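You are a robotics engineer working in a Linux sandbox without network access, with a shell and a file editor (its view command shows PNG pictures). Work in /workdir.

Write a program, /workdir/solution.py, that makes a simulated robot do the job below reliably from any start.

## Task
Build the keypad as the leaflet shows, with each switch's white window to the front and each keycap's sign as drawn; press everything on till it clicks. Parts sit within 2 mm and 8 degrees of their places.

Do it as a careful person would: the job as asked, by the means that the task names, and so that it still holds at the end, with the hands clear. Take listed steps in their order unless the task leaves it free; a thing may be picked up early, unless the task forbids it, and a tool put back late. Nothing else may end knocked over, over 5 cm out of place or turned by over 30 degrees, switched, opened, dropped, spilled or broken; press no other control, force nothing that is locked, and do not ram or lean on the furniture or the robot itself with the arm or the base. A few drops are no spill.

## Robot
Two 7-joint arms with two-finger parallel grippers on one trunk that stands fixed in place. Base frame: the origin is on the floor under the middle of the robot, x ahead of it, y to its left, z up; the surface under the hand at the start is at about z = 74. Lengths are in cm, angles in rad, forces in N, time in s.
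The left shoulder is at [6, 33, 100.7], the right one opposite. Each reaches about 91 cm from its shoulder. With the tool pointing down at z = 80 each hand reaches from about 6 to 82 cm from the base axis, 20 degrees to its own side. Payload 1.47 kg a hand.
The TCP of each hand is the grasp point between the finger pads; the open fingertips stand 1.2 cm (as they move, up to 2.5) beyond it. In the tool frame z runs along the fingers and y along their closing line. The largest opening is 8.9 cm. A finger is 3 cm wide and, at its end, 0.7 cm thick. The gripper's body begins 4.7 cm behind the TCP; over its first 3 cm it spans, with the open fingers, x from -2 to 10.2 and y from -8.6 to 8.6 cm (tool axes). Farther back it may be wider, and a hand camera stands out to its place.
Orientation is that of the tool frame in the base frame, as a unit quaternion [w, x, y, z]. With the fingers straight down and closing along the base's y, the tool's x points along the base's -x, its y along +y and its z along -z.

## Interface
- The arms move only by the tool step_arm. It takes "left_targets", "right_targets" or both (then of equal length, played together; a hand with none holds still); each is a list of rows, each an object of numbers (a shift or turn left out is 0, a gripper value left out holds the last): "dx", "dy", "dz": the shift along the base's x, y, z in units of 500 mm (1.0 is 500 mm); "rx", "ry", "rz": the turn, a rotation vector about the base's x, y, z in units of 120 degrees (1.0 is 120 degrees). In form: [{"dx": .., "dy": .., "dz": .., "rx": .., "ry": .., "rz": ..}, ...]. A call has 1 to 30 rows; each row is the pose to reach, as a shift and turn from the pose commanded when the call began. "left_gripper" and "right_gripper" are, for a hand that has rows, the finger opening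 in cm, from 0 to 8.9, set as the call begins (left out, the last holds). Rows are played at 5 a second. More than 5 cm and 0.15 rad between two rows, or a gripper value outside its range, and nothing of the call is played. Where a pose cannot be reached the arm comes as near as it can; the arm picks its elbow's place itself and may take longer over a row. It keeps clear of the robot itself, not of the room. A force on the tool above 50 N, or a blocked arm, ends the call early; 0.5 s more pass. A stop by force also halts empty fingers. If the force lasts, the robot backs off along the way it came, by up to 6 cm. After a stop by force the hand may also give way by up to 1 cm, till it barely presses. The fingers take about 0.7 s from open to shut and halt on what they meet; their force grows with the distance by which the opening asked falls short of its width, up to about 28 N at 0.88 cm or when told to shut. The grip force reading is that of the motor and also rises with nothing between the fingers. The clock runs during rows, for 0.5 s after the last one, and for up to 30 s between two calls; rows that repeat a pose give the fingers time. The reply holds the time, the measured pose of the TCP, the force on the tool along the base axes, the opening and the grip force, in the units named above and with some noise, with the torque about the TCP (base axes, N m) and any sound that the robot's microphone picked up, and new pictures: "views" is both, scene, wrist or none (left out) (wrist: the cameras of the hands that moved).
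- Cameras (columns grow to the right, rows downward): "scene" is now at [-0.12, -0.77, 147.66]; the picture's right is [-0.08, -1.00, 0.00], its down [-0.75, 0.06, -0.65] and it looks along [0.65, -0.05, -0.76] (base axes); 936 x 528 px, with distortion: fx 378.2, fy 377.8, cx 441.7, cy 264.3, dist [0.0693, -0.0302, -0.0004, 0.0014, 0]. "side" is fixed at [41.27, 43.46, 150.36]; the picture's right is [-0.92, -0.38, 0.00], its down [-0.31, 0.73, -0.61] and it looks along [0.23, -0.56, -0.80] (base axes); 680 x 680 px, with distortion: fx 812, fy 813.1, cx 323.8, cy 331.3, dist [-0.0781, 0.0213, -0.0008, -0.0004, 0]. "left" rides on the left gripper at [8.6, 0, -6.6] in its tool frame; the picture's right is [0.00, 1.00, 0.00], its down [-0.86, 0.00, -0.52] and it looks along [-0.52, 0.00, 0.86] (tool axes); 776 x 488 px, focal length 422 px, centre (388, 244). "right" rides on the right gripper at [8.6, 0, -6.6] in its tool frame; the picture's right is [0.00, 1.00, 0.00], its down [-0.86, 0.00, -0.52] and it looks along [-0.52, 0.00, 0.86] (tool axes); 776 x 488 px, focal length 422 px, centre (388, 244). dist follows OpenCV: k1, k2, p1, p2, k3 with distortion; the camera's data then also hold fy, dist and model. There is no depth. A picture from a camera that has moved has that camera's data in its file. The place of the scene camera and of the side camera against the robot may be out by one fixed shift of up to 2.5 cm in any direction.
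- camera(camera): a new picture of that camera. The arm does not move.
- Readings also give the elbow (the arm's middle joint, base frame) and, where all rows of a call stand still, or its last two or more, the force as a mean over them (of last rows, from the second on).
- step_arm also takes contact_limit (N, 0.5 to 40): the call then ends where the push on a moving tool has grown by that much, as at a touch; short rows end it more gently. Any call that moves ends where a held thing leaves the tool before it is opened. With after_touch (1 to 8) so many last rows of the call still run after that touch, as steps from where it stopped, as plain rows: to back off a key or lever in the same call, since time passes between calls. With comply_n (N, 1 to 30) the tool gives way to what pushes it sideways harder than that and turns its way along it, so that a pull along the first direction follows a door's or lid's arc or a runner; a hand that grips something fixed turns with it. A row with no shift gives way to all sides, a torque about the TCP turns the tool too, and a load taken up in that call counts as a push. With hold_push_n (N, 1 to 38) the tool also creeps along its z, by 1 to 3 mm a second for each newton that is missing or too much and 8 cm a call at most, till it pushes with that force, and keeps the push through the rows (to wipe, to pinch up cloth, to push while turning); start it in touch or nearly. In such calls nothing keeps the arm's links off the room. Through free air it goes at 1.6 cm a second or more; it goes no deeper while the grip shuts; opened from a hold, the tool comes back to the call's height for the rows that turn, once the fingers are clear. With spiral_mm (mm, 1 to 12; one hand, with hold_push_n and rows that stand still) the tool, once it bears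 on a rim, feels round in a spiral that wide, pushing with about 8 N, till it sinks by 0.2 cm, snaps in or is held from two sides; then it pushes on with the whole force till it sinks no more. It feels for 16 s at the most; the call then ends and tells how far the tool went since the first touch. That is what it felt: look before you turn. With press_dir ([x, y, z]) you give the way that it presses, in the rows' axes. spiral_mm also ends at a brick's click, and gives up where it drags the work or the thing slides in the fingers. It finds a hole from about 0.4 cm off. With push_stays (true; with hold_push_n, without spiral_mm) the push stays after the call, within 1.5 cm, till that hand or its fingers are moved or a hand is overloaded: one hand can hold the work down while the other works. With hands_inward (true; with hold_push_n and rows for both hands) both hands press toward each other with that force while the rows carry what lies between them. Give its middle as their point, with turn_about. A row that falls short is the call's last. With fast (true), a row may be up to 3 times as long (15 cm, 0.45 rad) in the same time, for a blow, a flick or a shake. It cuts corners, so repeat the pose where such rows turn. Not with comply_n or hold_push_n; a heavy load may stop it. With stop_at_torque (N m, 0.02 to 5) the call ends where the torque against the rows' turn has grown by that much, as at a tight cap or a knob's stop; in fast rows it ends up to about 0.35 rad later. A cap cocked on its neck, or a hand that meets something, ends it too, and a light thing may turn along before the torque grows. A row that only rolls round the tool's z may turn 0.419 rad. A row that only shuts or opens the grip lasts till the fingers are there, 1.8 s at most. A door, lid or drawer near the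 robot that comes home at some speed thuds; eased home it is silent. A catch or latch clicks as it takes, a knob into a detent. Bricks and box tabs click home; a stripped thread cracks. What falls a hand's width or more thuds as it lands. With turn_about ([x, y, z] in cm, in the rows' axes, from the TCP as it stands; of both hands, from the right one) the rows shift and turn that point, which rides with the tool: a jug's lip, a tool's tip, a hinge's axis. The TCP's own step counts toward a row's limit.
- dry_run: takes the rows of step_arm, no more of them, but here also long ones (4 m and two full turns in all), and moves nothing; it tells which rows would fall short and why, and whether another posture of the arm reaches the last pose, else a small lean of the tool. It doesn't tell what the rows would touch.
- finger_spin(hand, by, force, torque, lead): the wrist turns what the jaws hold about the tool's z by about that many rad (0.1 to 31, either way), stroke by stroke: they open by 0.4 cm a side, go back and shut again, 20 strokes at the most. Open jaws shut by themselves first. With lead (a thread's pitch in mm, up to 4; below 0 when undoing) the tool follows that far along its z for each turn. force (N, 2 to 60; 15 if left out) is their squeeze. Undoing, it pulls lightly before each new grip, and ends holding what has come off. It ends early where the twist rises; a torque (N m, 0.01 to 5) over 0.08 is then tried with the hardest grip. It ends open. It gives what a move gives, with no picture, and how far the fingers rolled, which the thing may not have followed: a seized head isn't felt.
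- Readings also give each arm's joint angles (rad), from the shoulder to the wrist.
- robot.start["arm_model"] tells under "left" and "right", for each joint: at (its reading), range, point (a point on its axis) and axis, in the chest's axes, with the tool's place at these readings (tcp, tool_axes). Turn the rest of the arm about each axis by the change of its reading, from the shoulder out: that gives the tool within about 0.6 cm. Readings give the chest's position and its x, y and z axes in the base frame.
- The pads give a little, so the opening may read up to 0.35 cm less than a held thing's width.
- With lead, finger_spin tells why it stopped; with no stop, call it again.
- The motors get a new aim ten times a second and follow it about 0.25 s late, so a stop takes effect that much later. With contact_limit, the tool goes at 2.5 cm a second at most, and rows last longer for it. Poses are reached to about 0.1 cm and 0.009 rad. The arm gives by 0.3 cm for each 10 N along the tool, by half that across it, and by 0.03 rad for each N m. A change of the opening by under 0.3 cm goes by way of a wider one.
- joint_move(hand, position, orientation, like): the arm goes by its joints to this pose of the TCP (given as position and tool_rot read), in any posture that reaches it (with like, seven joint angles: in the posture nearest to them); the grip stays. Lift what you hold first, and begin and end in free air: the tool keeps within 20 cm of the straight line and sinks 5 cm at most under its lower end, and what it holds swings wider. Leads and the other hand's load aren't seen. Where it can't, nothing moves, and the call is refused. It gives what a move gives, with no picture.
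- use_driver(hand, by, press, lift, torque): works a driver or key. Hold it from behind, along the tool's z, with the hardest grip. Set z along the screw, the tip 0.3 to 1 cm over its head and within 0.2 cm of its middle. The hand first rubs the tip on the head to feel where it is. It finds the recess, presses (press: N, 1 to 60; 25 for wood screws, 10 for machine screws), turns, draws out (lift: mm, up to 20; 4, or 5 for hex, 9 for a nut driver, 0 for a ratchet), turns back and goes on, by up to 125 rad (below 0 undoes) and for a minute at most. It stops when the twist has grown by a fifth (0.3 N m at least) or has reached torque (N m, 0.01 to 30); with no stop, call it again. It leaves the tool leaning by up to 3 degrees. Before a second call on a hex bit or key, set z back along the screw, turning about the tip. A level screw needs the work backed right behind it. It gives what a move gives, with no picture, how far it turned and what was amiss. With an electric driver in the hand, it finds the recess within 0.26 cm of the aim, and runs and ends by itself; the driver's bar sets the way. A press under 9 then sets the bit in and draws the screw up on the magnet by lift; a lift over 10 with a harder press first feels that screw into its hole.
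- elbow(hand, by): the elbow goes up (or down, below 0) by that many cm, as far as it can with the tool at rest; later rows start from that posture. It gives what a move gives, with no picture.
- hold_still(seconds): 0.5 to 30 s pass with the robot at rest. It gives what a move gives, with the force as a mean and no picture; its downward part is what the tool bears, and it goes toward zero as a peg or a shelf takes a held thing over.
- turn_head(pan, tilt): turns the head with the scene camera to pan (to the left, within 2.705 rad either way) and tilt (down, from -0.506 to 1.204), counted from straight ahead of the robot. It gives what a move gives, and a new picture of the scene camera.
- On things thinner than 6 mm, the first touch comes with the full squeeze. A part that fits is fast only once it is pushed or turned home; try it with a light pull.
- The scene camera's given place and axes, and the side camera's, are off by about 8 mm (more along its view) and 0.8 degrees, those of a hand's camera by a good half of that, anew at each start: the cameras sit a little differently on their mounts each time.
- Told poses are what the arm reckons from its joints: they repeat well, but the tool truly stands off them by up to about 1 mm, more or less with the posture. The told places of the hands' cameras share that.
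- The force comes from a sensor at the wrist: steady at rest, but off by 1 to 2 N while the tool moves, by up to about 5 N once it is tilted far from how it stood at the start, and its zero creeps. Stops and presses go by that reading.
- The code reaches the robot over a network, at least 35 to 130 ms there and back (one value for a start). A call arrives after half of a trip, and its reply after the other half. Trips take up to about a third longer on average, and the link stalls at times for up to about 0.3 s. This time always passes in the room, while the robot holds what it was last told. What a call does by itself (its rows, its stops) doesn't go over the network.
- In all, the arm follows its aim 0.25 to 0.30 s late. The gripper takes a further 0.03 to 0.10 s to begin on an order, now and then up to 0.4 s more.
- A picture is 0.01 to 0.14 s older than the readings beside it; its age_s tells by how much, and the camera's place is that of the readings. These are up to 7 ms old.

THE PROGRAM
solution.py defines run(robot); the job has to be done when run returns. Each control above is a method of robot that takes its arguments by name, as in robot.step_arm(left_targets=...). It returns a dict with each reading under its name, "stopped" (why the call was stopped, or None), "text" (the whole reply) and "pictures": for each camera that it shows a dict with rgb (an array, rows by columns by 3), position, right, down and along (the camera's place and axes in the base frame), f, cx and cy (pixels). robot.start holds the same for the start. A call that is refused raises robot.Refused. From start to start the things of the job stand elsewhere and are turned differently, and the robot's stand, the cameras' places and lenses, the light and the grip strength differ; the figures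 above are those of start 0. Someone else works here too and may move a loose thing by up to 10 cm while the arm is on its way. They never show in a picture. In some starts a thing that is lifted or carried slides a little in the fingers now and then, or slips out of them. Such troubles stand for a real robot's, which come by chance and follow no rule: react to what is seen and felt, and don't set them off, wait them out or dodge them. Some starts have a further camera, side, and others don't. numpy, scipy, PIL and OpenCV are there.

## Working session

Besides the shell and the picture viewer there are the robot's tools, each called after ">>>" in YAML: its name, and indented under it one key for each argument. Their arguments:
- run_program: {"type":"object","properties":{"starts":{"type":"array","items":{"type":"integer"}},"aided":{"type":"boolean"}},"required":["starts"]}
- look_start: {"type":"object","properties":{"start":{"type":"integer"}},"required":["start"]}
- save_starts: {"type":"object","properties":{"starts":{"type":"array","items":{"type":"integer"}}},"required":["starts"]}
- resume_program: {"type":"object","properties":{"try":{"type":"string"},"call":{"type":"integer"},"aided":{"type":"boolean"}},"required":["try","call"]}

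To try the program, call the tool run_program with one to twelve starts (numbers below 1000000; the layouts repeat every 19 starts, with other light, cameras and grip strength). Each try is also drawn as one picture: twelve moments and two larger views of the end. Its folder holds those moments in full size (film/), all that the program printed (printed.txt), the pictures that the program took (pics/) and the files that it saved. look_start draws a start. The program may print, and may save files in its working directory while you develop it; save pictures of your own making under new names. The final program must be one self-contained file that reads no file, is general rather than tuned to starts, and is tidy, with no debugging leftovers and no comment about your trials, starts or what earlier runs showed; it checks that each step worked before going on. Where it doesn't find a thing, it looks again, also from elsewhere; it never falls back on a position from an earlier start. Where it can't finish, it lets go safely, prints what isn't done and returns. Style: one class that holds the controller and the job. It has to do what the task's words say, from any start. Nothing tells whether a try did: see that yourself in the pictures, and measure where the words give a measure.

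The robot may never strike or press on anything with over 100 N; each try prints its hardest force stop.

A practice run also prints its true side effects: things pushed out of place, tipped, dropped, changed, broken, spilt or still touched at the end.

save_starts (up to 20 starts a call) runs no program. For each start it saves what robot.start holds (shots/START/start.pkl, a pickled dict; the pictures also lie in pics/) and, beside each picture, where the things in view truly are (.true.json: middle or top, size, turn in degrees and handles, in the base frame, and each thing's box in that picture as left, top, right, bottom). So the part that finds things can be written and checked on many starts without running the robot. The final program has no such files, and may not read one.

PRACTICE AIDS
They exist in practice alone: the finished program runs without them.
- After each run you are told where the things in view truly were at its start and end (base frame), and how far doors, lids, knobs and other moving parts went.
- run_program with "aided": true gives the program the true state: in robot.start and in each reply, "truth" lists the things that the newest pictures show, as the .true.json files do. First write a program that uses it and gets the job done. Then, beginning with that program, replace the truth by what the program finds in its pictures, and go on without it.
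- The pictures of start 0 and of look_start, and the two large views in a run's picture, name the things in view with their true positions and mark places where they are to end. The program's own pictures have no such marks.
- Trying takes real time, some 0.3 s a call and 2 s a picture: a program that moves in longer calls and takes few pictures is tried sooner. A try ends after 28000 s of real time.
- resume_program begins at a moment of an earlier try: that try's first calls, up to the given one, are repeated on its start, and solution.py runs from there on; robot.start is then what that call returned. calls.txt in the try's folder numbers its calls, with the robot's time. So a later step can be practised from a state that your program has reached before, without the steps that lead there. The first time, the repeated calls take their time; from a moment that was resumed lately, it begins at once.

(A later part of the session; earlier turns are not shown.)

```bash
cd /workdir && cat src/a_geometry.py src/b_parts.py
```

```text
"""Builds the keypad of the leaflet: switches, screen, two rows of keycaps, knobs.

Every part has a small polygon model.  The hand cameras find a part by comparing drawn models
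with the picture and measure its pose by fitting the model's edges.  A planner picks the hand
and the grasp that suit both the part's pose and its seat, and each part is pressed till it clicks.
Lengths are in cm, forces in N, angles in rad; a pose is a 4 x 4 matrix.
"""
from contextlib import suppress
from itertools import product
from operator import itemgetter
from types import SimpleNamespace as Record

import cv2
import numpy as np
from scipy import ndimage
from scipy.spatial import ConvexHull, cKDTree
from scipy.spatial.transform import Rotation

X, Y, Z = np.eye(3)
SAME, DEG = np.eye(4), np.pi / 180
first = itemgetter(0)


# ---------------------------------------------------------------- poses

def shift(at):
    pose = np.eye(4)
    pose[:3, 3] = at
    return pose


def turn(vector):
    pose = np.eye(4)
    pose[:3, :3] = cv2.Rodrigues(np.asarray(vector, float))[0]
    return pose


def inverse(pose):
    return np.linalg.inv(pose)


def moved(pose, points):
    return np.asarray(points) @ pose[:3, :3].T + pose[:3, 3]


def origin(pose):
    return pose[:3, 3]


def placed(pose, at):
    """The pose's orientation at another position."""
    return shift(at - origin(pose)) @ pose


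def nudged(pose, step):
    """The pose shifted by step[:3] and turned about its own origin by step[3:]."""
    return placed(turn(step[3:6]) @ pose, origin(pose) + step[:3])


def levelled(pose):
    """The pose with only its turn about the vertical."""
    return shift(origin(pose)) @ turn(np.arctan2(pose[1, 0], pose[0, 0]) * Z)


def difference(start, goal):
    """The step that nudges one pose into the other."""
    spin = Rotation.from_matrix(goal[:3, :3] @ start[:3, :3].T).as_rotvec()
    return np.r_[origin(goal) - origin(start), spin]


def length(vectors):
    return np.linalg.norm(vectors, axis=-1)


def unit(vectors):
    return vectors / (length(vectors)[..., None] + 1e-9)


def tilt(pose):
    return np.arccos(np.clip(pose[2, 2], -1, 1))


def grid(*axes):
    return np.stack(np.meshgrid(*axes, indexing="ij"), -1).reshape(-1, len(axes))


# ---------------------------------------------------------------- models

def outline(half_x, half_y, z, radius=0.0, x=0.0, y=0.0, steps=3):
    """A level rectangle with rounded corners."""
    corners = []
    for k, (sx, sy) in enumerate([(1, 1), (-1, 1), (-1, -1), (1, -1)]):
        for angle in np.linspace(k, k + 1, steps + 1 if radius else 1) * np.pi / 2:
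            corners.append([x + sx * (half_x - radius) + radius * np.cos(angle),
                            y + sy * (half_y - radius) + radius * np.sin(angle), z])
    return np.array(corners)


def circle(radius, z, x=0.0, y=0.0, sides=20):
    angles = np.arange(sides) * 2 * np.pi / sides
    return np.c_[x + radius * np.cos(angles), y + radius * np.sin(angles), np.full(sides, z)]


def solid(low, high, colour, marks=(), side=None):
    """The faces between two outlines, then flat marks on them: (corners, colour, group)."""
    walls = [np.array([low[k - 1], low[k], high[k], high[k - 1]]) for k in range(len(low))]
    return ([(low, colour, "under"), (high, colour, "top")]
            + [(wall, side or colour, "side") for wall in walls]
            + [(np.array(corners), paint, "mark") for corners, paint in marks])


def prism(ring, height, colour, marks=(), side=None):
    return solid(ring, ring + height * Z, colour, marks, side)


def model(*solids, spacing=0.12):
    """Joins convex solids that are stacked along z and samples their edges."""
    groups, faces, samples = {}, [], []
    for number, pieces in enumerate(solids):
        middle = np.vstack([pieces[0][0], pieces[1][0]]).mean(0)
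        for corners, colour, name in pieces:
            group = groups.setdefault((colour, name, number), len(groups))
            centre, following = corners.mean(0), np.roll(corners, -1, 0)
            normal = unit(np.cross(corners - centre, following - centre).sum(0))
            for a, b in zip(corners, following):
                count = max(1, round(length(b - a) / spacing))
                samples += [(a + (b - a) * (k + 0.5) / count, unit(b - a), len(faces),
                             min(1.0, length(b - a) / spacing)) for k in range(count)]
            faces.append((corners, centre, normal * np.sign(normal @ (centre - middle)),
                          group, middle[2]))
    rings, centres, normals, group, level = zip(*faces)
    spots, tangents, face, weight = map(np.array, zip(*samples))
    points, ends = np.vstack(rings), np.cumsum([len(ring) for ring in rings])
    return Record(points=points, spans=list(zip(np.r_[0, ends[:-1]], ends)),
                  centres=np.array(centres), normals=np.array(normals), group=np.array(group),
                  level=np.array(level), colours=np.array([key[0] for key in groups], float),
                  spots=spots, tangents=tangents, face=face, weight=weight,
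                  middle=(points.min(0) + points.max(0)) / 2,
                  radius=length(np.ptp(points, axis=0)) / 2)


# ---------------------------------------------------------------- the kit
# A part's x points to the back of the keypad, its y to the left and its z up.

WHITE, BLACK, STEEL, GOLD = (205, 202, 195), (30, 28, 28), (148, 150, 152), (160, 125, 55)
ANY_SHADE = (0, 0, 0)
MAT_BLUE, BOARD_BLUE, STEM_RED = (108, 135, 158), (43, 73, 130), (135, 52, 48)

PLAY = [[(-0.355, 0.48), (-0.355, -0.48), (0.48, 0)]]
FORWARD = [[(-0.51, 0.42), (-0.51, -0.42), (0.02, 0)], [(0, 0.42), (0, -0.42), (0.52, 0)]]
EJECT = [[(-0.475, -0.1), (0.475, -0.1), (0, 0.47)],
         [(-0.475, -0.42), (0.475, -0.42), (0.475, -0.22), (-0.475, -0.22)]]
SKIP = [[(-0.42, 0.4), (-0.42, -0.4), (0.23, 0)],
        [(0.26, -0.4), (0.445, -0.4), (0.445, 0.4), (0.26, 0.4)]]
ARROW = [[(-0.43, 0), (0.43, 0), (0, 0.51)],
         [(-0.145, -0.5), (0.145, -0.5), (0.145, 0), (-0.145, 0)]]

# The leaflet's keycaps, back row then front row, from the left: colour, sign, its way, ink.
KEYCAPS = {"blue keycap": ((45, 76, 130), FORWARD, -1, WHITE),
           "green keycap": ((52, 115, 65), PLAY, 1, WHITE),
           "purple keycap": ((94, 68, 130), FORWARD, 1, WHITE),
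           "red keycap": ((150, 56, 51), EJECT, 1, WHITE),
           "white keycap": ((180, 180, 175), SKIP, -1, BLACK),
           "yellow keycap": ((165, 145, 50), SKIP, 1, BLACK),
           "orange keycap": ((180, 98, 47), ARROW, -1, WHITE),
           "pink keycap": ((180, 117, 146), ARROW, 1, BLACK)}
HOLES = list(product((0.2, -3.8), (4.8, 2.7, 0.6, -1.5)))
SHAFTS = [(0.2, -4.8), (-3.8, -4.8)]
SCREEN_PLACE = (4.105, 1.655)
POCKETS = list(product((3.0, -3.0), (4.8, 1.6, -1.6, -4.8)))
TABLE, BODY_HEIGHT, TRAY_HEIGHT, MAT_HEIGHT, RAIL_HEIGHT = 74.0, 1.7, 1.0, 0.7, 0.4


def body_model():
    grey, dark = (62, 64, 72), (15, 25, 15)
    marks = [(outline(0.722, 0.722, 0, 0, x, y), dark) for x, y in HOLES]
    marks += [(outline(1.215, 2.22, 0, 0, *SCREEN_PLACE), WHITE),
              (outline(1.115, 2.12, 0, 0, *SCREEN_PLACE), grey),
              (outline(0.27, 0.72, 0, 0, SCREEN_PLACE[0] + 0.595, SCREEN_PLACE[1]), dark)]
    shafts = [piece for x, y in SHAFTS for piece in (prism(circle(0.585, 0, x, y, 6), 0.23, STEEL),
                                                     prism(circle(0.3, 0.23, x, y, 12), 1.02, STEEL))]
    return model(prism(outline(6.0, 6.8, -1.5, 0.65), 1.5, grey, marks, side=(45, 55, 70)),
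                 *shafts, spacing=0.2)


def switch_model():
    def square(half, z):
        return outline(half, half, z, 0.06, steps=1)

    window = [(outline(0.17, 0.415, 0.65, 0, x=-0.535), WHITE),
              ([(-0.705, -0.415, 0.65), (-0.705, 0.415, 0.65), (-0.72, 0.415, 0.25),
                (-0.72, -0.415, 0.25)], WHITE)]
    cross = [(outline(*halves, 1.02), (95, 40, 36)) for halves in ((0.19, 0.06), (0.06, 0.19))]
    pins = [prism(outline(0.02, 0.085, -0.8, 0, 0.42, y), 0.3, GOLD) for y in (-0.32, 0.32)]
    return model(prism(circle(0.19, -0.8, sides=8), 0.3, BLACK), *pins,
                 solid(square(0.6, -0.5), square(0.7, -0.3), BLACK),
                 prism(square(0.7, -0.3), 0.3, BLACK),
                 prism(square(0.785, 0), 0.03, BLACK),
                 solid(square(0.72, 0.03), outline(0.667, 0.638, 0.65, 0.06, steps=1), BLACK, window),
                 prism(square(0.3, 0.65), 0.28, STEM_RED),
                 solid(square(0.3, 0.93), square(0.23, 1.02), STEM_RED, cross), spacing=0.08)


def keycap_model(colour, sign, way, ink):
    shoulder = outline(0.865, 0.865, 1.0, 0.14, steps=2)
    marks = [([(way * up, -way * right, 1.055) for right, up in piece], ink) for piece in sign]
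    shade = tuple(0.55 * value for value in colour)
    hollows = [(outline(0.75, 0.75, 0), shade), (outline(0.45, 0.45, 0.13), colour), (outline(0.3, 0.3, 0.13), shade)]
    return model(solid(outline(0.895, 0.895, 0, 0.14, steps=2), shoulder, colour, hollows),
                 solid(shoulder, outline(0.81, 0.81, 1.055, 0.1, steps=2), colour, marks), spacing=0.08)


def screen_model():
    shoulder = outline(1.0, 2.0, 0.96, 0.11, steps=2)
    marks = [(outline(0.52, 1.645, 1.0, 0, x=-0.237), ANY_SHADE)]
    marks += [(circle(0.11, 1.0, 0.615, y, 8), STEEL) for y in (-0.45, -0.15, 0.15, 0.45)]
    return model(prism(outline(0.25, 0.7, -0.7, 0, x=0.595), 0.7, BLACK),
                 solid(shoulder - 0.96 * Z, shoulder, BOARD_BLUE),
                 solid(shoulder, outline(0.96, 1.96, 1.0, 0.11, steps=2), BOARD_BLUE, marks), spacing=0.1)


BODY = body_model()
TRAY = model(prism(outline(4.6, 6.5, -TRAY_HEIGHT, 0.4), TRAY_HEIGHT, WHITE,
                   [(outline(0.735, 0.735, 0, 0, x, y), (70, 72, 75)) for x, y in POCKETS]), spacing=0.2)
HOLDER = model(prism(outline(1.2, 2.2, -0.95, 0.2), 0.95, WHITE,
                     [(outline(0.27, 0.73, 0, 0, x=0.59), (80, 80, 80))]))
SWITCH, SCREEN = switch_model(), screen_model()
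KNOB = model(prism(circle(1.1, 0), 1.47, STEEL, [(circle(0.32, 0), BLACK)], side=ANY_SHADE), spacing=0.1)

# A finger's z points outward from its pad and its y from the tip toward the wrist.
FINGER = model(prism(outline(1.46, 1.91, 0, 0.3, y=2.045), 0.21, BLACK),
               prism(outline(1.5, 2.13, 0.21, 0.28, y=2.13), 0.51, BLACK),
               prism(outline(0.75, 2.65, 0.72, 0.7, y=3.35), 0.69, BLACK), spacing=0.2)
KNUCKLE = model(prism(outline(1.5, 1.7, 0.2, y=5.8), 1.9, BLACK),
                solid(outline(1.5, 1.4, 2.1, y=6.1), outline(1.5, 0.2, 5.0, y=7.3), BLACK), spacing=1.0)


def tip_depth(width):
    """How far the fingertips stand beyond the TCP at this opening."""
    return 2.46 - 5.83 + np.sqrt(5.83 ** 2 - (width / 2 - 0.8) ** 2)


def finger_poses(width):
    one = shift([0, width / 2, tip_depth(width)]) @ turn(-90 * DEG * X)
    return [one, turn(np.pi * Z) @ one]


def lying(shape, down):
    """The model's pose on level ground, over the origin, with that direction downward."""
    axis = np.cross(down, -Z)
    pose = turn(np.arccos(np.clip(-down[2], -1, 1)) * (unit(axis) if length(axis) > 1e-4 else X))
    return shift([*-moved(pose, shape.middle)[:2], -moved(pose, shape.points)[:, 2].min()]) @ pose


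def stable_poses(shape):
    """All ways in which the model can lie."""
    points = shape.points - shape.centres.mean(0) * Z * 0.5 - shape.middle * Z * 0.5
    downs = []
    for *down, offset in sorted(ConvexHull(points).equations.tolist(), key=lambda face: -face[3]):
        rocked = unit(np.array(down) + 0.1 * grid(*[(-1, 0, 1)] * 3))
        steady = (rocked @ points.T).max(1).min() > -offset - 1e-3
        if steady and all(other @ down < 0.96 for other in downs):
            downs.append(np.array(down))
    return [lying(shape, down) for down in downs]
```

```bash
cd /workdir && cat src/c_vision.py src/d_finding.py
```

```text
# ---------------------------------------------------------------- pictures
# A view is a picture with its camera: rgb, focal length f, centre, pose, and the fingers in it.

EDGE_WEIGHT = 0.1


def pixels(view, points):
    """Projects points that are given in the camera's own frame."""
    return points[..., :2] / np.maximum(points[..., 2:], 0.3) * view.f + view.centre


def project(view, points):
    return pixels(view, moved(inverse(view.pose), points))


def on_level(view, spots, z):
    """Where the rays through these pixels meet the height z."""
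    flat = (np.asarray(spots, float) - view.centre) / view.f
    rays = np.concatenate([flat, np.ones_like(flat[..., :1])], -1) @ view.pose[:3, :3].T
    return origin(view.pose) + rays * (z - view.pose[2, 3]) / np.minimum(rays[..., 2:], -0.05)


def sample(image, spots, method=cv2.INTER_LINEAR):
    return cv2.remap(image, spots.astype("f4"), None, method, borderMode=cv2.BORDER_REPLICATE)


def paint(canvas, view, shape, pose, values, zoom=1):
    """Draws a model, posed in the camera's frame, with one value for each face."""
    eye = origin(inverse(pose))
    spots = (pixels(view, moved(pose, shape.points)) + 0.5) * zoom - 0.5
    spots = np.round(np.clip(spots, -3e4, 3e4) * 16).astype("i4")
    facing = ((eye - shape.centres) * shape.normals).sum(1) > 0
    order = np.argsort(-abs(shape.level - eye[2]), kind="stable")
    for k in order[facing[order]]:
        cv2.fillConvexPoly(canvas, spots[slice(*shape.spans[k])], values[k], shift=4)


def cover(view, things):
    """The pixels that posed models take up, with a margin."""
    mask = np.zeros(view.rgb.shape[:2], "u1")
    for shape, pose in things:
        paint(mask, view, shape, inverse(view.pose) @ pose, [1] * len(shape.spans))
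    return cv2.dilate(mask, np.ones((7, 7), "u1"))


def edge_profiles(view, things, pose, reach):
    """Samples the visible edges of a group of models and reads the picture across each.

    Returns the samples in the group's frame, their pixels, normals and weights, and how much
    the picture looks like that edge at each half pixel within the reach.
    """
    height, width = view.hidden.shape
    labels = np.zeros((2 * height, 2 * width), "i4")
    firsts = np.cumsum([1] + [len(shape.colours) for shape, _ in things])
    depths = [-length(origin(pose @ own)) for _, own in things[1:]]
    rows = []
    for k in [0, *(1 + np.argsort(depths))]:
        shape, own = things[k]
        here = pose @ own
        paint(labels, view, shape, here, (firsts[k] + shape.group).tolist(), 2)
        rays = unit(origin(inverse(here)) - shape.centres)
        front = ((rays * shape.normals).sum(1) > 0.03)[shape.face]
        face = shape.face[front]
        rows.append((moved(own, shape.spots[front]), shape.tangents[front] @ own[:3, :3].T,
                     moved(own, shape.centres[face]), firsts[k] + shape.group[face],
                     shape.weight[front]))
    points, tangents, centres, label, weight = map(np.concatenate, zip(*rows))
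    spots = pixels(view, moved(pose, points))
    along = unit(pixels(view, moved(pose, points + 0.01 * tangents)) - spots)
    normals = along[:, ::-1] * [1, -1]
    normals *= np.sign(((spots - pixels(view, moved(pose, centres))) * normals).sum(1))[:, None]

    def look_up(image, at, zoom):
        column, row = np.clip((at + 0.5) * zoom, 0, np.array(image.shape[::-1]) - 1).astype(int).T
        return image[row, column]

    within, inner, outer, beyond = (look_up(labels, spots + side * normals, 2)
                                    for side in (-3.0, -0.8, 1.0, 3.0))
    colours = np.vstack([np.zeros(3)] + [shape.colours for shape, _ in things])
    contrast = colours[inner] - colours[outer]
    crease = (outer > 0) & (length(contrast) < 35)
    keep = ((inner == label) & (outer != label) & (look_up(view.hidden, spots, 1) == 0)
            & (~crease | (within == inner) & (beyond == outer))
            & (spots > 4).all(1) & (spots < [width - 5, height - 5]).all(1))
    if keep.sum() < 12:
        return None
    weight = weight * np.where(crease, 0.15, np.where(outer > 0, 1.0, 0.7))
    known = colours[inner].any(1) & colours[outer].any(1) & ~crease
    points, spots, along, normals, contrast, known, weight = (
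        a[keep] for a in (points, spots, along, normals, contrast, known, weight))
    steps = np.arange(-2 * reach - 3, 2 * reach + 4) / 2
    lines = spots[:, None] + steps[:, None] * normals[:, None]
    seen = sum(sample(view.rgb, lines + k * along[:, None]) for k in (-1, 0, 1)) / 3
    slope = seen[:, 1:-5] + seen[:, 2:-4] - seen[:, 4:-2] - seen[:, 5:-1]
    slope /= 25 + 0.5 * ndimage.uniform_filter1d(seen.mean(2), 9, axis=1)[:, 3:-3, None]
    tint = contrast - contrast.mean(1, keepdims=True)
    as_drawn = (slope * unit(contrast)[:, None]).sum(2)
    in_any_light = 3 * (slope * unit(tint)[:, None]).sum(2) * (length(tint) > 35)[:, None]
    response = np.minimum(length(slope), np.where(known[:, None], np.maximum(as_drawn, in_any_light), np.inf))
    return points, spots, normals, weight, response


def edge_targets(view, things, pose, reach):
    """Pairs edge samples with the edges of the picture; a wide reach first slides all together."""
    profiles = edge_profiles(view, things, pose, reach)
    if profiles is None:
        return np.zeros((0, 3)), np.zeros((0, 2)), np.zeros((0, 2)), np.zeros(0), np.zeros(0)
    points, spots, normals, weight, response = profiles
    steps = np.arange(-2 * reach, 2 * reach + 1) / 2
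    rows = np.arange(len(spots))
    expected = np.zeros(len(spots))
    if reach > 3:
        slides = grid(*[np.arange(1 - reach, reach)] * 2)
        slides = slides[length(slides) <= reach - 1]
        index = np.round(2 * (slides @ normals.T + reach)).astype(int)
        score = np.tanh(np.maximum(response, 0))[rows, index] @ weight
        expected = normals @ slides[np.argmax(score * (1 - 0.1 * length(slides) / reach))]
    peaks = (response[:, 1:-1] >= response[:, :-2]) & (response[:, 1:-1] > response[:, 2:])
    near = np.exp(-0.5 * ((steps[1:-1] - expected[:, None]) / min(reach * 0.6, 2.5)) ** 2)
    best = 1 + np.argmax(peaks * response[:, 1:-1] * near, axis=1)
    before, top, after = (response[rows, best + k] for k in (-1, 0, 1))
    offset = steps[best] + np.clip(0.25 * (after - before) / (2 * top - before - after + 1e-6), -1, 1)
    trust = peaks[rows, best - 1] * np.clip((top - 0.15) / 0.35, 0, 1)
    return points, spots + offset[:, None] * normals, normals, weight, trust


def align(sightings, poses_of, sigmas, reaches):
    """Finds the parameters for which the models' edges lie on those of the pictures.

    A sighting is a view and a group of models, and poses_of gives each group's pose in its
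    camera's frame.  The sigmas say how far from zero the parameters may be.  Returns the
    parameters and, for each sighting, the share of its edges that fit.
    """
    sigmas = np.asarray(sigmas, float)
    x = np.zeros(len(sigmas))
    for reach in reaches:
        pairs = [edge_targets(*sighting, pose, reach) for sighting, pose in zip(sightings, poses_of(x))]

        def misses(x):
            return [((pixels(view, moved(pose, points)) - targets) * normals).sum(1)
                    for (view, _), pose, (points, targets, normals, _, _)
                    in zip(sightings, poses_of(x), pairs)]

        weight = np.concatenate([pair[3] * pair[4] for pair in pairs]) * EDGE_WEIGHT
        for scale in (reach, reach / 2, 1.0, 0.6):
            miss = np.concatenate(misses(x))
            slopes = np.array([np.concatenate(misses(x + step)) - miss
                               for step in 1e-4 * np.eye(len(x))]) / 1e-4
            weighted = slopes * weight / (1 + (miss / scale) ** 2)
            x = x - np.linalg.solve(weighted @ slopes.T + np.diag(sigmas ** -2),
                                    weighted @ miss + x / sigmas ** 2)
    return x, [pair[3] @ (pair[4] * (abs(miss) < 0.9)) / max(pair[3].sum(), 15)
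               for miss, pair in zip(misses(x), pairs)]


def fit(views, things, pose, sigmas, reaches=(6, 3, 2), axes=SAME):
    """Refines a pose from pictures.  Its sigmas are for shifts along and turns about the axes."""
    cameras = [inverse(view.pose) for view in views]

    def pose_of(x):
        return nudged(pose, (x.reshape(2, 3) @ axes[:3, :3].T).ravel())

    x, shares = align([(view, things) for view in views],
                      lambda x: [camera @ pose_of(x) for camera in cameras], sigmas, reaches)
    return pose_of(x), min(shares)


# ---------------------------------------------------------------- finding things

TUMBLED = [0.3, 0.3, 0.3, 0.2, 0.2, 0.2]


def overhead(view, centre, half, density):
    """The picture as a camera at the same place would see it looking straight down."""
    size = 2 * int(half * density) + 1
    top = Record(pose=placed(turn(np.pi * X), origin(view.pose)), centre=np.zeros(2),
                 f=density * (view.pose[2, 3] - centre[2]))
    top.centre = size // 2 - project(top, centre)
    spots = grid(np.arange(size), np.arange(size))[:, ::-1].reshape(size, size, 2)
    spots = project(view, on_level(top, spots, centre[2]))
    blur = 0.4 * view.f / length(centre - origin(view.pose)) / density
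    top.rgb = sample(cv2.GaussianBlur(view.rgb, (0, 0), max(blur, 0.3)), spots)
    top.hidden = cv2.remap(view.hidden, spots.astype("f4"), None, cv2.INTER_NEAREST, borderValue=1)
    return top


def edge_field(rgb):
    """The direction of the edge at each pixel, whichever side is the brighter."""
    shade = np.log(rgb.astype("f4") + 20)
    field = ((cv2.Sobel(shade, -1, 1, 0) + 1j * cv2.Sobel(shade, -1, 0, 1)) ** 2).sum(2)
    field /= abs(field) + 0.15
    return np.dstack([field.real, field.imag]).astype("f4")


def hue(rgb):
    shade = np.log(rgb + 20.0)
    return shade - shade.mean(-1, keepdims=True)


def likeness_map(rgb, template, shape):
    """Compares colours; only hues where glass may gleam, and only edges for mirroring metal."""
    if shape is KNOB:
        edges = edge_field(template)
        return cv2.matchTemplate(edge_field(rgb), edges, cv2.TM_CCORR) / (1e-6 + 0.8 * length(edges).sum())
    if shape is SCREEN:
        rgb, template = hue(rgb), hue(template)
    return cv2.matchTemplate(rgb, template, cv2.TM_CCOEFF_NORMED)


def search(view, things, seeds, radius):
    """Slides each seed pose over the picture; returns (likeness, pose), the likeliest first."""
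    shape = things[0][0]
    centre = moved(seeds[0], shape.middle)
    density = 12 / np.sqrt(shape.radius)
    ray = unit(centre - origin(view.pose))
    top = overhead(view, centre, radius + shape.radius / max(-ray[2], 0.4) + 0.5, density)
    if top.hidden.mean() > 0.9:
        return []
    ground = np.median(top.rgb[top.hidden == 0], axis=0)
    top.rgb[top.hidden > 0] = ground
    spots = np.vstack([project(top, moved(seed, shape.points)) for seed in seeds])
    reach = int(radius * density)
    low = np.maximum(spots.min(0) - 2, reach).astype(int)
    high = np.minimum(spots.max(0) + 4, len(top.rgb) - reach).astype(int)
    window = top.rgb[low[1] - reach:high[1] + reach, low[0] - reach:high[0] + reach]
    frame, camera = Record(f=top.f, centre=top.centre - low), inverse(top.pose)
    blank = np.tile(ground + 500 * (shape is KNOB), (*(2 * (high - low))[::-1], 1))
    found = []
    for seed in seeds:
        canvas = blank.copy()
        for piece, own in things:
            light = 0.72 + 0.28 * (piece.normals @ (seed @ own)[2, :3])
            paint(canvas, frame, piece, camera @ seed @ own,
                  (piece.colours[piece.group] * light[:, None]).tolist(), 2)
        template = cv2.resize(canvas, None, fx=0.5, fy=0.5, interpolation=cv2.INTER_AREA)
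        _, likeness, _, spot = cv2.minMaxLoc(likeness_map(window, template, shape))
        found.append((likeness, shift([(spot[0] - reach) / density, (reach - spot[1]) / density, 0]) @ seed))
    return sorted(found, key=first, reverse=True)


def recognise(view, things, seeds, radius, sigmas):
    """The best of the likeliest seeds once their edges are fitted: its score and its pose."""
    tried, best = [], (0.0, seeds[0])
    size = things[0][0].radius * view.f / length(origin(seeds[0]) - origin(view.pose))
    reaches = (int(np.clip(0.13 * size, 4, 12)), 3, 2)
    matches = search(view, things, seeds, radius)
    for likeness, pose in matches:
        if len(tried) == 4 or likeness < max(0.3, matches[0][0] - 0.12):
            break
        if all(length(difference(pose, other)[3:]) > 0.3 for other in tried):
            tried.append(pose)
            pose, share = fit([view], things, fit([view], things, pose, sigmas, reaches[:2])[0], sigmas, reaches[1:])
            likeness = max([0, *map(first, search(view, things, [pose], 0.2))])
            best = max(best, (np.sqrt(likeness * share), pose), key=first)
    return best


def turned_about(poses, at, steps=24):
    return [shift(at) @ turn(2 * np.pi * k / steps * Z) @ pose for pose in poses for k in range(steps)]


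def peaks(score, spacing, least, count):
    rows, columns = np.nonzero((score == ndimage.maximum_filter(score, spacing)) & (score > least))
    return np.c_[columns, rows][np.argsort(-score[rows, columns])[:count]]


def blobs(top, colour, size, count):
    """The middles of the patches of about this colour and size that stand out from the ground."""
    ground = cv2.medianBlur(np.clip(top.rgb, 0, 255).astype("u1"), 31)
    apart = length(np.log(top.rgb + 20.0) - np.log(ground + 20.0))
    apart += 2 * length(hue(top.rgb) - hue(ground))
    unlike = length(hue(top.rgb) - hue(colour)) / (0.08 + 0.25 * length(hue(colour)))
    shade = np.maximum(abs(np.log((top.rgb.sum(2) + 1) / colour.sum())) - 0.9, 0) / 0.2
    like = np.exp(-0.5 * (unlike ** 2 + shade ** 2)) * np.clip(apart / 0.4, 0, 1) * (top.hidden == 0)
    like = cv2.GaussianBlur(like, (0, 0), size)
    return peaks(like - cv2.GaussianBlur(like, (0, 0), 2 * size), int(5 * size), 0.04, count)


def discs(top, radius, count):
    """The middles of the round outlines of this radius."""
    half = int(radius) + 3
    inside = np.clip(radius + 0.5 - length(grid(*[np.arange(-half, half + 1)] * 2)), 0, 1)
    template = np.dstack([(100 + 60 * inside).reshape(2 * half + 1, -1)] * 3)
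    score = np.pad(likeness_map(top.rgb, template, KNOB), half)
    return peaks(score * (top.hidden == 0), 2 * half, 0.25, count)


def colour_match(view, kind, pose):
    """How well the part's main colour in the picture suits its kind, from 0 to 1."""
    mask = np.zeros(view.hidden.shape, "u1")
    main = length(kind.shape.colours[kind.shape.group] - kind.colour) < 1
    paint(mask, view, kind.shape, inverse(view.pose) @ pose, (1 + main).tolist())
    patch = (mask == 2) & (view.hidden == 0)
    if patch.sum() < max(8, 0.08 * np.count_nonzero(mask)):
        return 0.95
    seen, wanted = np.median(view.rgb[patch], axis=0) + 1, kind.colour / kind.colour.sum()
    off = seen / seen.sum() - wanted
    paler = off @ (wanted - 1 / 3) / (0.02 + length(wanted - 1 / 3))
    return np.exp(-((off @ off - 1.04 * paler ** 2) / 0.07 ** 2) ** 2)


def identify(view, kind, at, thorough, guesses=()):
    """The score and pose of a part of this kind that lies near that point of the ground."""
    usual = [lying(SWITCH, -Z)] if kind.shape is SWITCH and at[2] < TABLE + 1.4 else kind.usual
    tries = [(usual, kind.play, 1 if kind.shape is KNOB else 24), (kind.others, TUMBLED, 24)]
    best = 0.0, shift(at)
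    for poses, sigmas, steps in tries[:1 + thorough]:
        if best[0] < 0.78:
            seeds = [*turned_about(poses, at, steps), *guesses]
            score, pose = recognise(view, [(kind.shape, SAME)], seeds, 0.5 + 0.4 * kind.shape.radius, sigmas)
            score *= colour_match(view, kind, pose) * (1 if poses is usual else 0.93)
            best = max(best, (score, pose), key=first)
            guesses = ()
    return best


def masked(view, things):
    return Record(**{**vars(view), "hidden": view.hidden | cover(view, things)})


def in_view(view, point, margin=25):
    column, row = project(view, point).astype(int)
    height, width = view.hidden.shape
    return (margin <= column < width - margin and margin <= row < height - margin
            and not view.hidden[row - margin:row + margin, column - margin:column + margin].any())


def is_mat(rgb):
    red, green, blue = np.moveaxis(rgb, -1, 0)
    return (blue > 1.15 * red) & (blue > 1.05 * green) & (blue > 45) & (red > 0.48 * blue)


def white_balance(rgb):
    """The gains that give the mat its known colour."""
    mat = rgb[is_mat(rgb)]
    return (MAT_BLUE / np.median(mat, axis=0) if len(mat) > 2000 else np.ones(3)).astype("f4")


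def find_mat(views, body):
    """The work mat under the body, with a rail at each end, as posed models."""
    centre = origin(body) - BODY_HEIGHT * Z
    tops = [overhead(view, centre, 45, 6) for view in views]
    votes = sum(np.where(is_mat(top.rgb), 1, -1) * (top.hidden == 0) for top in tops)
    blue = ndimage.label(ndimage.binary_opening(votes > 0, iterations=2))[0]
    rows, columns = np.nonzero(blue == np.argmax(np.bincount(blue.ravel()) * (np.arange(blue.max() + 1) > 0)))
    corners = on_level(tops[0], cv2.boxPoints(cv2.minAreaRect(np.c_[columns, rows])), centre[2])
    depth, width = sorted([corners[1] - corners[0], corners[2] - corners[1]], key=length)
    pose = shift(corners.mean(0)) @ turn(np.arctan2(depth[1], depth[0]) * Z)
    half_x, half_y = length(depth) / 2 + 0.15, length(width) / 2
    rails = [prism(outline(half_x, 0.4, 0, y=side * (half_y + 0.3)), RAIL_HEIGHT, BLACK) for side in (-1, 1)]
    return model(prism(outline(half_x, half_y, -MAT_HEIGHT), MAT_HEIGHT, MAT_BLUE), *rails, spacing=9), pose


def stereo(one, other):
    """The points in space that two views agree on, apart from the mat."""
    base = origin(other.pose) - origin(one.pose)
    ahead = one.pose[:3, 2] + other.pose[:3, 2]
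    ahead = unit(ahead - unit(base) * (ahead @ unit(base)))
    f, size = one.f / 1.5, np.array([600, 380])
    spots = grid(np.arange(size[1]), np.arange(size[0]))[:, ::-1].reshape(*size[::-1], 2)
    rays = np.dstack([(spots - size / 2) / f, np.ones(size[::-1])])
    rays = rays @ np.array([unit(base), np.cross(ahead, unit(base)), ahead])
    span = 16 * int(f * length(base) / 20 / 16 + 1)
    pictures, hidden = [], []
    for view in (one, other):
        at = pixels(view, rays @ view.pose[:3, :3]).astype("f4")
        pictures.append(np.clip(sample(cv2.GaussianBlur(view.rgb, (0, 0), 0.7), at), 0, 255).astype("u1"))
        hidden.append(cv2.remap(view.hidden, at, None, cv2.INTER_NEAREST, borderValue=1))
    matcher = cv2.StereoSGBM_create(0, span, 5, 600, 4000, 1, 0, 12, 200, 1, cv2.STEREO_SGBM_MODE_SGBM_3WAY)
    disparity = matcher.compute(*[np.pad(rgb, ((0, 0), (span, 0), (0, 0))) for rgb in pictures])[:, span:] / 16
    partner = spots - disparity[..., None] * [1, 0]
    unlike = cv2.blur(length(hue(sample(pictures[1], partner)) - hue(pictures[0])), (5, 5))
    texture = cv2.blur(abs(cv2.Sobel(np.log(pictures[0].mean(2) + 20), -1, 1, 0)), (5, 5))
    blocked = ndimage.maximum_filter(hidden[0] | sample(hidden[1], partner, cv2.INTER_NEAREST), 7)
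    good = (disparity > 20) & (blocked == 0) & (unlike < 0.08) & (texture > 0.1) & ~is_mat(pictures[0])
    return origin(one.pose) + rays[good] * (f * length(base) / disparity[good])[:, None]


def fingers_in(view):
    """The robot's own fingers as a sighting, without the linkage that half hides them."""
    poses = finger_poses(view.width)
    hidden = cover(view, [(KNUCKLE, view.tool @ pose) for pose in poses])
    return Record(**{**vars(view), "hidden": hidden}), [(FINGER, pose) for pose in poses]


def mount_from_fingers(view):
    """A first estimate of how far the camera sits from its told place, from its own fingers."""
    sighting, told = fingers_in(view), inverse(view.told) @ view.tool
    results = []
    for ahead in np.arange(-1.6, 1.7, 0.4):
        x, shares = align([sighting], lambda x: [shift(-x - ahead * Z) @ told], [0.6, 0.6, 0.3],
                          (50, 10, 4))
        results.append((shares[0], np.r_[x + ahead * Z, 0, 0, 0]))
    return max(results, key=first)[1]


def calibrate(views, mount, body):
    """Fits the camera's mounting error and the body's pose to the body and fingers in the views."""
    count = len(views)

    def poses_of(x):
        cameras = [inverse(view.told @ nudged(SAME, mount + x[:6])) for view in views]
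        slack = x[12:].reshape(count, 4)
        return ([camera @ shift(off[:3]) @ nudged(body, x[6:12]) for camera, off in zip(cameras, slack)]
                + [camera @ view.tool @ shift(off[3] * Y)
                   for camera, view, off in zip(cameras, views, slack)])

    sightings = [(view, [(BODY, SAME)]) for view in views] + [fingers_in(view) for view in views]
    sigmas = [0.3] * 3 + [0.012] * 3 + [0.6] * 3 + [0.001, 0.001, 0.03] + [0.04, 0.04, 0.04, 0.06] * count
    x, shares = align(sightings, poses_of, sigmas, (20, 10, 5, 3, 2))
    return mount + x[:6], nudged(body, x[6:12]), np.array(shares)
```

```bash
cd /workdir && cat src/e_planning.py src/z_dev.py
```

```text
# ---------------------------------------------------------------- room, reach and grasps
# The room is a map of heights.  Arrays of tool poses are judged all at once.

CELL, MAP_CORNER, MAP_SIZE = 0.1, np.array([25.0, -60.0]), (750, 1200)
SHOULDER = np.array([6.0, 33.0, 100.7])
ARM_LENGTH, WRIST_BEHIND, WRIST_ASIDE = 64.9, 24.7, 7.6
LEANS = DEG * np.r_[-180:180:15, np.outer([-1, 1], [5, 10, 22, 68, 112]).ravel()]


def cells(points):
    index = ((points[..., :2] - MAP_CORNER) / CELL + 0.5).astype(int)
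    return np.clip(index[..., 0], 0, MAP_SIZE[0] - 1), np.clip(index[..., 1], 0, MAP_SIZE[1] - 1)


def stamped(heights, things):
    """The map with these posed models on it."""
    faces = []
    for shape, pose in things:
        points = moved(pose, shape.points)
        faces += [points[slice(*shape.spans[k])] for k in np.flatnonzero(shape.normals @ pose[2, :3] > 0.1)]
    layer = np.zeros_like(heights)
    for face in sorted(faces, key=lambda face: face[:, 2].max()):
        corners = (face[:, :2] - MAP_CORNER)[:, ::-1] / CELL * 16
        cv2.fillConvexPoly(layer, corners.astype("i4"), float(face[:, 2].max()), shift=4)
    return np.maximum(heights, layer)


def widened(heights, margin):
    return cv2.dilate(heights, np.ones((2 * round(margin / CELL) + 1,) * 2, "u1"))


def obstacle_map(points, ground):
    """Heights of the clusters that stand on the ground; what is behind a tall one counts as tall."""
    points = points[points[:, 2] > ground[cells(points)] + 1.3]
    points = points[cKDTree(points).query_ball_point(points, 0.7, return_length=True) >= 20]
    voxels = tuple(((points - points.min(0, initial=1e3)) / 1.2).astype(int).T)
    filled = np.zeros([1 + axis.max(initial=0) for axis in voxels], bool)
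    filled[voxels] = True
    cluster = ndimage.label(filled, np.ones((3, 3, 3)))[0][voxels]
    points = points[np.isin(cluster, cluster[points[:, 2] < ground.min() + 12])]
    heights = np.zeros_like(ground)
    np.maximum.at(heights, cells(points), points[:, 2])
    heights = cv2.morphologyEx(widened(heights, 0.2), cv2.MORPH_CLOSE, np.ones((31, 31), "u1"))
    return np.maximum(heights, np.maximum.accumulate(heights * (heights > ground.min() + 7)))


def clearance(heights, poses, points):
    """For each pose, how high above the map the lowest of the points is."""
    world = points @ poses[:, :3, :3].transpose(0, 2, 1) + poses[:, None, :3, 3]
    return (world[..., 2] - heights[cells(world)]).min(1)


def hand_points(narrow, wide):
    """Points on the outside of a hand whose fingers move between these two openings."""
    end = [(0, 0), (0.4, 0), (0.8, 0), (1.2, 0), (1.41, 0.09), (1.5, 0.3), (1.5, 0.8), (1.5, 1.5), (1.5, 2.6)]
    finger = [(x, y, up) for x, up in end for y in (narrow / 2, wide / 2 + 0.2, wide / 2 + 0.72)]
    finger += [(x, wide / 2 + 1.41, up) for x, up in ((0, 0.7), (0.5, 0.9), (0.75, 1.4), (0.75, 2.6))]
    finger += [(1.5, wide / 2 + 2.1, 4.1), (2, max(5.5, wide / 2 + 4.2), 7.1)]
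    finger = np.array(finger) * [1, 1, -1] + tip_depth(narrow) * Z
    camera = grid([2, 5, 8, 10.7], [-2.8, 0, 2.8], [-4.7, -9])
    housing = [circle(np.interp(back, (7.7, 13, 19, 25), (4, 5.5, 6, 7)), -back) for back in np.linspace(7.7, 25, 12)]
    quarters = [finger * [x, y, 1] for x, y in product((-1, 1), repeat=2)]
    return np.unique(np.vstack([*quarters, camera, *housing]), axis=0)


def posture(side, tools):
    """The reach that the arm has left, how far its wrist is wound, and the way back along it.

    The winding is the angle from the way back to the hand's camera.  It cannot pass through zero.
    """
    x, z = tools[..., :3, 0], tools[..., :3, 2]
    back = SHOULDER * [1, side, 1] - tools[..., :3, 3] + WRIST_BEHIND * z
    along = (back * z).sum(-1)
    slack = ARM_LENGTH - np.hypot(along, length(back - along[..., None] * z) - WRIST_ASIDE)
    upright = x[..., :2] + z[..., :2] * (x[..., 2] / (1.000001 - z[..., 2]))[..., None]
    bearing = np.arctan2(back[..., 1], back[..., 0]) % (2 * np.pi)
    winding = side * (np.arctan2(upright[..., 1], upright[..., 0]) - bearing) % (2 * np.pi)
    return slack, winding, bearing


def strain(side, tools):
    """What these tool poses cost the arm; infinite where it cannot take them."""
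    slack, winding, bearing = posture(side, tools)
    free = np.pi - abs(winding - np.pi)
    outward = -tools[..., 0, 2] * np.cos(bearing) - tools[..., 1, 2] * np.sin(bearing)
    cost = 0.15 * np.maximum(3.5 - slack, 0) ** 2 + 0.04 * winding + 2 * np.maximum(0.5 - free, 0)
    cost += 5 * np.maximum(outward - 0.55, 0)
    return np.where((slack > 1.2) & (free > 0.25), cost, np.inf)


def attitude(yaw, pitch):
    """The tool pointing down with its camera toward the robot, then pitched and yawed."""
    return turn(yaw * Z) @ turn((np.pi + pitch) * Y)


def route(side, corners, stride):
    """Tool poses along the corners in steps that a row may make, turning the way the wrist can."""
    def numbers(pose):
        _, winding, bearing = posture(side, pose)
        axis = np.cross(-Z, pose[:3, 2])
        swing = unit(axis) * np.arctan2(length(axis), -pose[2, 2])
        return np.r_[origin(pose), swing, bearing + side * winding - np.pi]

    steps = [numbers(corners[0])]
    for corner in corners[1:]:
        change = numbers(corner) - steps[-1]
        count = np.ceil(max(length(change[:3]) / stride, length(change[3:]) / 0.125) - 1e-3)
        steps += list(steps[-1] + np.outer(np.arange(1, count + 1) / max(count, 1), change))
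    return [shift(step[:3]) @ turn(step[3:6]) @ attitude(step[6], 0) for step in steps[1:] or steps]


def raised(tool, height):
    """The tool drawn upward so that its pads slide along what lies between them."""
    return shift(height * unit(Z - tool[2, 1] * tool[:3, 1])) @ tool


def fingertip_poses(point):
    """Tool poses in which a corner of the shut fingertips bears on a point from above."""
    tools = []
    for yaw, pitch in DEG * grid(np.arange(0, 360, 15), [-40, -30, -20, -10, 10, 20, 30, 40]):
        tool = attitude(yaw, pitch)
        tools.append(shift(point - moved(tool, [-1.3 * np.sign(pitch), 0, tip_depth(0)])) @ tool)
    return np.array(tools)


def best_push(points, others, everything):
    """The arm, start pose and stroke of a fingertip push that brings a part to more room, if any.

    The part is given by its points, and the room by its heights without the part and with it.
    """
    low, high = points.min(0), points.max(0)
    centre, fingers, options = (low + high) / 2, hand_points(0, 0), []
    room = ndimage.distance_transform_edt(others < low[2] + 0.35) * CELL
    for tool in fingertip_poses(0 * X):
        way = unit(-tool[:3, 2] * [1, 1, 0])
        track = centre + np.outer(np.arange(1, 8, 0.5), way)
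        cost = (0.1 * length(track - centre) - np.minimum(room[cells(track)], 3)
                + (others[cells(track)] < low[2] - 0.35) + 0.4 * np.maximum(track[:, 0] - 70, 0))
        cost[np.minimum.accumulate(room[cells(track)]) < min(room[cells(centre)], 0.9) - 0.2] = np.inf
        rear = centre + way * ((points - centre) @ way).min()
        for gap, aside, height in product((0.6, 1.0, 1.5), (-0.4, 0, 0.4), (low[2] + 0.3, high[2] - 0.45)):
            start = shift([*(rear - gap * way + aside * np.cross(way, Z))[:2], height]) @ tool
            total = cost.min() + 0.2 * gap + abs(aside) + 0.4 * (height - low[2]) + tool[2, 2]
            stroke = track[np.argmin(cost)] - centre + gap * way
            options += [(total + strain(side, start), arm, start, stroke) for arm, side in enumerate((1, -1))]
    for cost, arm, start, stroke in sorted(options, key=first):
        if np.isfinite(cost) and clearance(everything, start[None], fingers)[0] > 0.12:
            path = np.array([shift(share * stroke) @ start for share in np.linspace(0, 1, 12)])
            if clearance(others, path, fingers).min() > 0.12 and np.isfinite(strain(1 - 2 * arm, path)).all():
                return arm, start, stroke
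    return None


def grounded(view, shape, pose, lowest, highest):
    """The pose slid along the line of sight till the model neither sinks in nor floats."""
    ray = unit(origin(pose) - origin(view.pose))
    sunk, afloat = (clearance(heights, pose[None], shape.points)[0] for heights in (lowest, highest))
    return shift(ray / -ray[2] * (min(sunk, 0) + max(afloat, 0))) @ pose


def grip(axis, width, widest, half, low, high):
    """All grasps that close along one axis of a part, on flanks of this half length and height."""
    flank = grid(np.linspace(-half, half, 13), np.linspace(low, high, 9)) @ [np.cross(axis, Z), Z]
    tools, costs = [], []
    for closing, lean in product((axis, -axis), LEANS):
        frame = np.eye(4)
        frame[:3, :3] = turn(lean * closing)[:3, :3] @ np.c_[np.cross(closing, -Z), closing, -Z]
        x, _, z = (flank @ frame[:3, :3]).T
        places = grid(x.mean() + np.arange(-1.6, 1.7, 0.2), np.arange(z.min() + 0.4, z.max() + 0.25, 0.08))
        touched = (np.clip((1.4 - abs(x - places[:, :1])) / 0.2, 0, 1)
                   * np.clip((places[:, 1:] - 0.05 - z) / 0.15, 0, 1)).mean(1)
        for (across, tip), share in zip(places[touched > 0.24], touched[touched > 0.24]):
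            tools.append(frame @ shift([across, 0, tip - tip_depth(width)]))
            costs.append(-1.2 * np.log(share) + 0.1 * abs(across - x.mean()))
    opening = widest + 0.8
    return Record(tools=np.array(tools), costs=np.array(costs), width=width, widest=widest,
                  opening=opening, points=hand_points(width, opening))


def grasp_costs(grips, pose, heights, steepest):
    """What each grasp of a part in this pose costs each arm."""
    tight, roomy = heights
    columns = []
    for one in grips:
        tools = pose @ one.tools
        lean = np.arccos(np.clip(-tools[:, 2, 2], -1, 1))
        cost = np.full((2, len(tools)), np.inf)
        live = np.flatnonzero((lean < steepest) & (abs(tools[:, 2, 1]) < 0.6))
        cost[:, live] = [strain(side, tools[live]) for side in (1, -1)]
        tips = one.points[one.points[:, 2] > 1.5]
        for points in (tips[::7], one.points):
            blocked = clearance(tight, tools[live], points) < 0.1
            cost[:, live[blocked]] = np.inf
            live = live[~blocked]
        crowded = np.clip((0.28 - clearance(roomy, tools[live], tips)) / 0.18, 0, 1)
        cost[:, live] += 0.6 * crowded + 2.2 * lean[live] ** 2 + 0.7 * lean[live]
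        columns.append(cost)
    return np.hstack(columns)


def first_leg(own_costs, sources, goals, stops):
    """The start of the cheapest way from a source to a goal, by way of up to three stops.

    Each place has the costs of all grasps there.  A part that lies on its side or back must come
    to a stop where its top can be seen.  Returns the cost of the whole way, then the first leg's
    source, arm, grasp and end.
    """
    ends, to_go = goals + stops, np.r_[np.zeros(len(goals)), np.full(len(stops), np.inf)]

    def barred(place):
        return len(goals) * int(tilt(place.pose) > 1)

    for _ in range(4):
        onward = np.array([end.costs + own_costs + rest for end, rest in zip(ends, to_go)])
        leg = {skip: onward[skip:].min(0, initial=np.inf) for skip in (0, len(goals))}
        to_go[len(goals):] = [(stop.costs + leg[barred(stop)]).min() + 2.0 for stop in stops]
    whole = np.array([source.costs + leg[barred(source)] for source in sources])
    number, arm, grasp = np.unravel_index(np.argmin(whole), whole.shape)
    onward[:barred(sources[number])] = np.inf
    return whole.min(), sources[number], arm, grasp, ends[np.argmin(onward[:, arm, grasp])]


def kind_of(name, shape, colour, grips, rests, seat_height, entry, count=1, **special):
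    """A kind of part.  Its home is `seat_height` over the plate; it meets its seat `entry` above that.

    It lies in the poses `usual` or `others`.  Between two grasps it may be let go in one of the
    `rests`: a direction of the part that points down, and a height over the ground.
    """
    fields = dict(usual=[SAME], play=[0.3, 0.3, 0.06, 0.01, 0.01, 0.2], turns=[SAME], others=stable_poses(shape),
                  rests=[shift(height * Z) @ lying(shape, unit(down)) for down, height in rests])
    return Record(name=name, shape=shape, colour=np.array(colour, float), grips=grips, count=count,
                  seat_height=seat_height, entry=entry, **{**fields, **special})


SIDES = [X, -X, Y, -Y]
CAP_GRIPS = [grip(axis, 1.78, 1.8, 0.8, 0.05, 0.95) for axis in (X, Y)]
CAP_RESTS = [(-Z, 0), *[(0.5 * side - Z, 0) for side in SIDES], *[(side, 0.3) for side in SIDES]]
SWITCHES = kind_of("switch", SWITCH, STEM_RED,
                   [grip(X, 1.4, 1.57, 0.6, 0.08, 0.62), grip(Y, 1.36, 1.57, 0.6, 0.08, 0.62)],
                   [(side - 0.28 * Z, 0) for side in SIDES], 0, 0.5, 8)
SCREENS = kind_of("screen", SCREEN, BOARD_BLUE,
                  [grip(Y, 4.0, 4.2, 0.9, 0.05, 0.95), grip(X, 2.0, 2.2, 1.9, 0.05, 0.95)],
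                  [(-0.5 * X - Z, 0), (-Z, 0), (X, 0.3), (-X, 0.3)], 0, 0.7, play=TUMBLED,
                  usual=[lying(SCREEN, -unit(np.array([back, left, 1])))
                         for back, left in product((0, 0.48, 1), (-0.2, 0, 0.2))])
CAPS = [kind_of(name, keycap_model(*look), look[0], CAP_GRIPS, CAP_RESTS, 0.6, 0.42)
        for name, look in KEYCAPS.items()]
KNOBS = kind_of("knob", KNOB, STEEL, [grip(X, 2.2, 2.3, 0.3, 0.1, 1.35)],
                [(-Z, 0), (0.5 * Y - Z, 0), (-0.5 * Y - Z, 0), (Y, 0), (-Y, 0)], 0.27, 1.0, 2,
                others=[lying(KNOB, Y), lying(KNOB, Z)], play=[0.3, 0.3, 0.06, 0.01, 0.01, 1e-4],
                turns=[turn(angle * Z) for angle in np.arange(12) * 15 * DEG])
KINDS = [SWITCHES, SCREENS, *CAPS, KNOBS]


# ---------------------------------------------------------------- development only
import pickle as _pickle, time as _time, io as _io, gzip as _gzip
DEV = Record(calls=0, t=0.0, file="log.txt", resume=None, seats=None, save=True, drops=(), only=None, seat=0)
_SHARED = {**{"kind%d" % k: kind for k, kind in enumerate(KINDS)}, "body": BODY, "tray": TRAY, "holder": HOLDER}


def log(*items):
    def text(item):
        if isinstance(item, np.ndarray):
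            return "[" + " ".join("%.3f" % x if abs(x) < 0.1 and k > 2 else "%.2f" % x for k, x in enumerate(item.ravel())) + "]"
        return "%.2f" % item if isinstance(item, (float, np.floating)) else str(item)
    with open(DEV.file, "a") as file:
        print("%4d %6.1f" % (DEV.calls, DEV.t), *map(text, items), file=file)


class _Saver(_pickle.Pickler):
    def persistent_id(self, thing):
        return next((name for name, other in _SHARED.items() if other is thing), None)


class _Loader(_pickle.Unpickler):
    def persistent_load(self, name):
        return _SHARED[name]


def checkpoint(job):
    done = DEV.seat = next(k for k, seat in enumerate(job.seats) if not seat.done and not hasattr(seat, "met"))
    job.seats[done].met = True
    log("==== seat", done, "cpu", _time.process_time())
    if DEV.save:
        with _gzip.open("state%02d.pkl" % done, "wb", 1) as file:
            state = {k: v for k, v in job.state.items() if k != "pictures"}
            _Saver(file).dump((DEV.calls, {**vars(job), "robot": None, "state": state}))
    if DEV.seats is not None and done >= DEV.seats:
        raise SystemError("stop")


class Recorder:
    def __init__(self, robot):
        self.robot, self.start, self.Refused = robot, robot.start, robot.Refused
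        self.keep("start", {}, robot.start)

    def keep(self, control, arguments, reply):
        light = {**reply, "pictures": {name: {k: v for k, v in picture.items() if k != "rgb"}
                                       for name, picture in (reply.get("pictures") or {}).items()}}
        with open("rec.pkl", "ab") as file:
            _pickle.dump((DEV.calls, control, arguments, light), file)

    def __getattr__(self, control):
        def call(**arguments):
            DEV.calls += 1
            reply = getattr(self.robot, control)(**arguments)
            DEV.t = reply.get("t", DEV.t)
            self.keep(control, arguments, reply)
            for text in reply["text"].splitlines() if control != "camera" or "heard" in reply["text"] else ():
                if not text.startswith(("t:", "left_", "right_", "chest", "head pan", "left joints", "right joints")):
                    log("      NOTE", text[:170])
            return reply
        return call


_play, _rng = KeypadBuilder.play, np.random.default_rng()


def _dropping(self, hand, poses, opening=None, **options):
    if hand.held and DEV.seat in DEV.drops and len(poses) > 3 and length(origin(poses[-1]) - origin(poses[0])) > 4:
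        DEV.drops = [k for k in DEV.drops if k != DEV.seat]
        cut = int(_rng.integers(1, len(poses)))
        _play(self, hand, poses[:cut])
        log("FORCED DROP", hand.held.part.kind.name, origin(self.tool(hand) @ hand.held.pose))
        held, hand.held = hand.held, None
        _play(self, hand, poses[cut:cut + 1], self.width(hand) + 1.2)
        hand.held = held
        return _play(self, hand, [self.tool(hand)] * 2, 0)
    return _play(self, hand, poses, opening, **options)


KeypadBuilder.play = _dropping


def restored(robot, path):
    job = KeypadBuilder.__new__(KeypadBuilder)
    with _gzip.open(path) as file:
        DEV.calls, job.__dict__ = _Loader(file).load()
    job.robot = robot
    return job


def run(robot):
    robot = Recorder(robot)
    job = restored(robot, DEV.resume) if DEV.resume else KeypadBuilder(robot)
    try:
        job.build()
    except SystemError:
        pass
    log("==== end", sum(seat.done for seat in job.seats), "cpu", _time.process_time())
```

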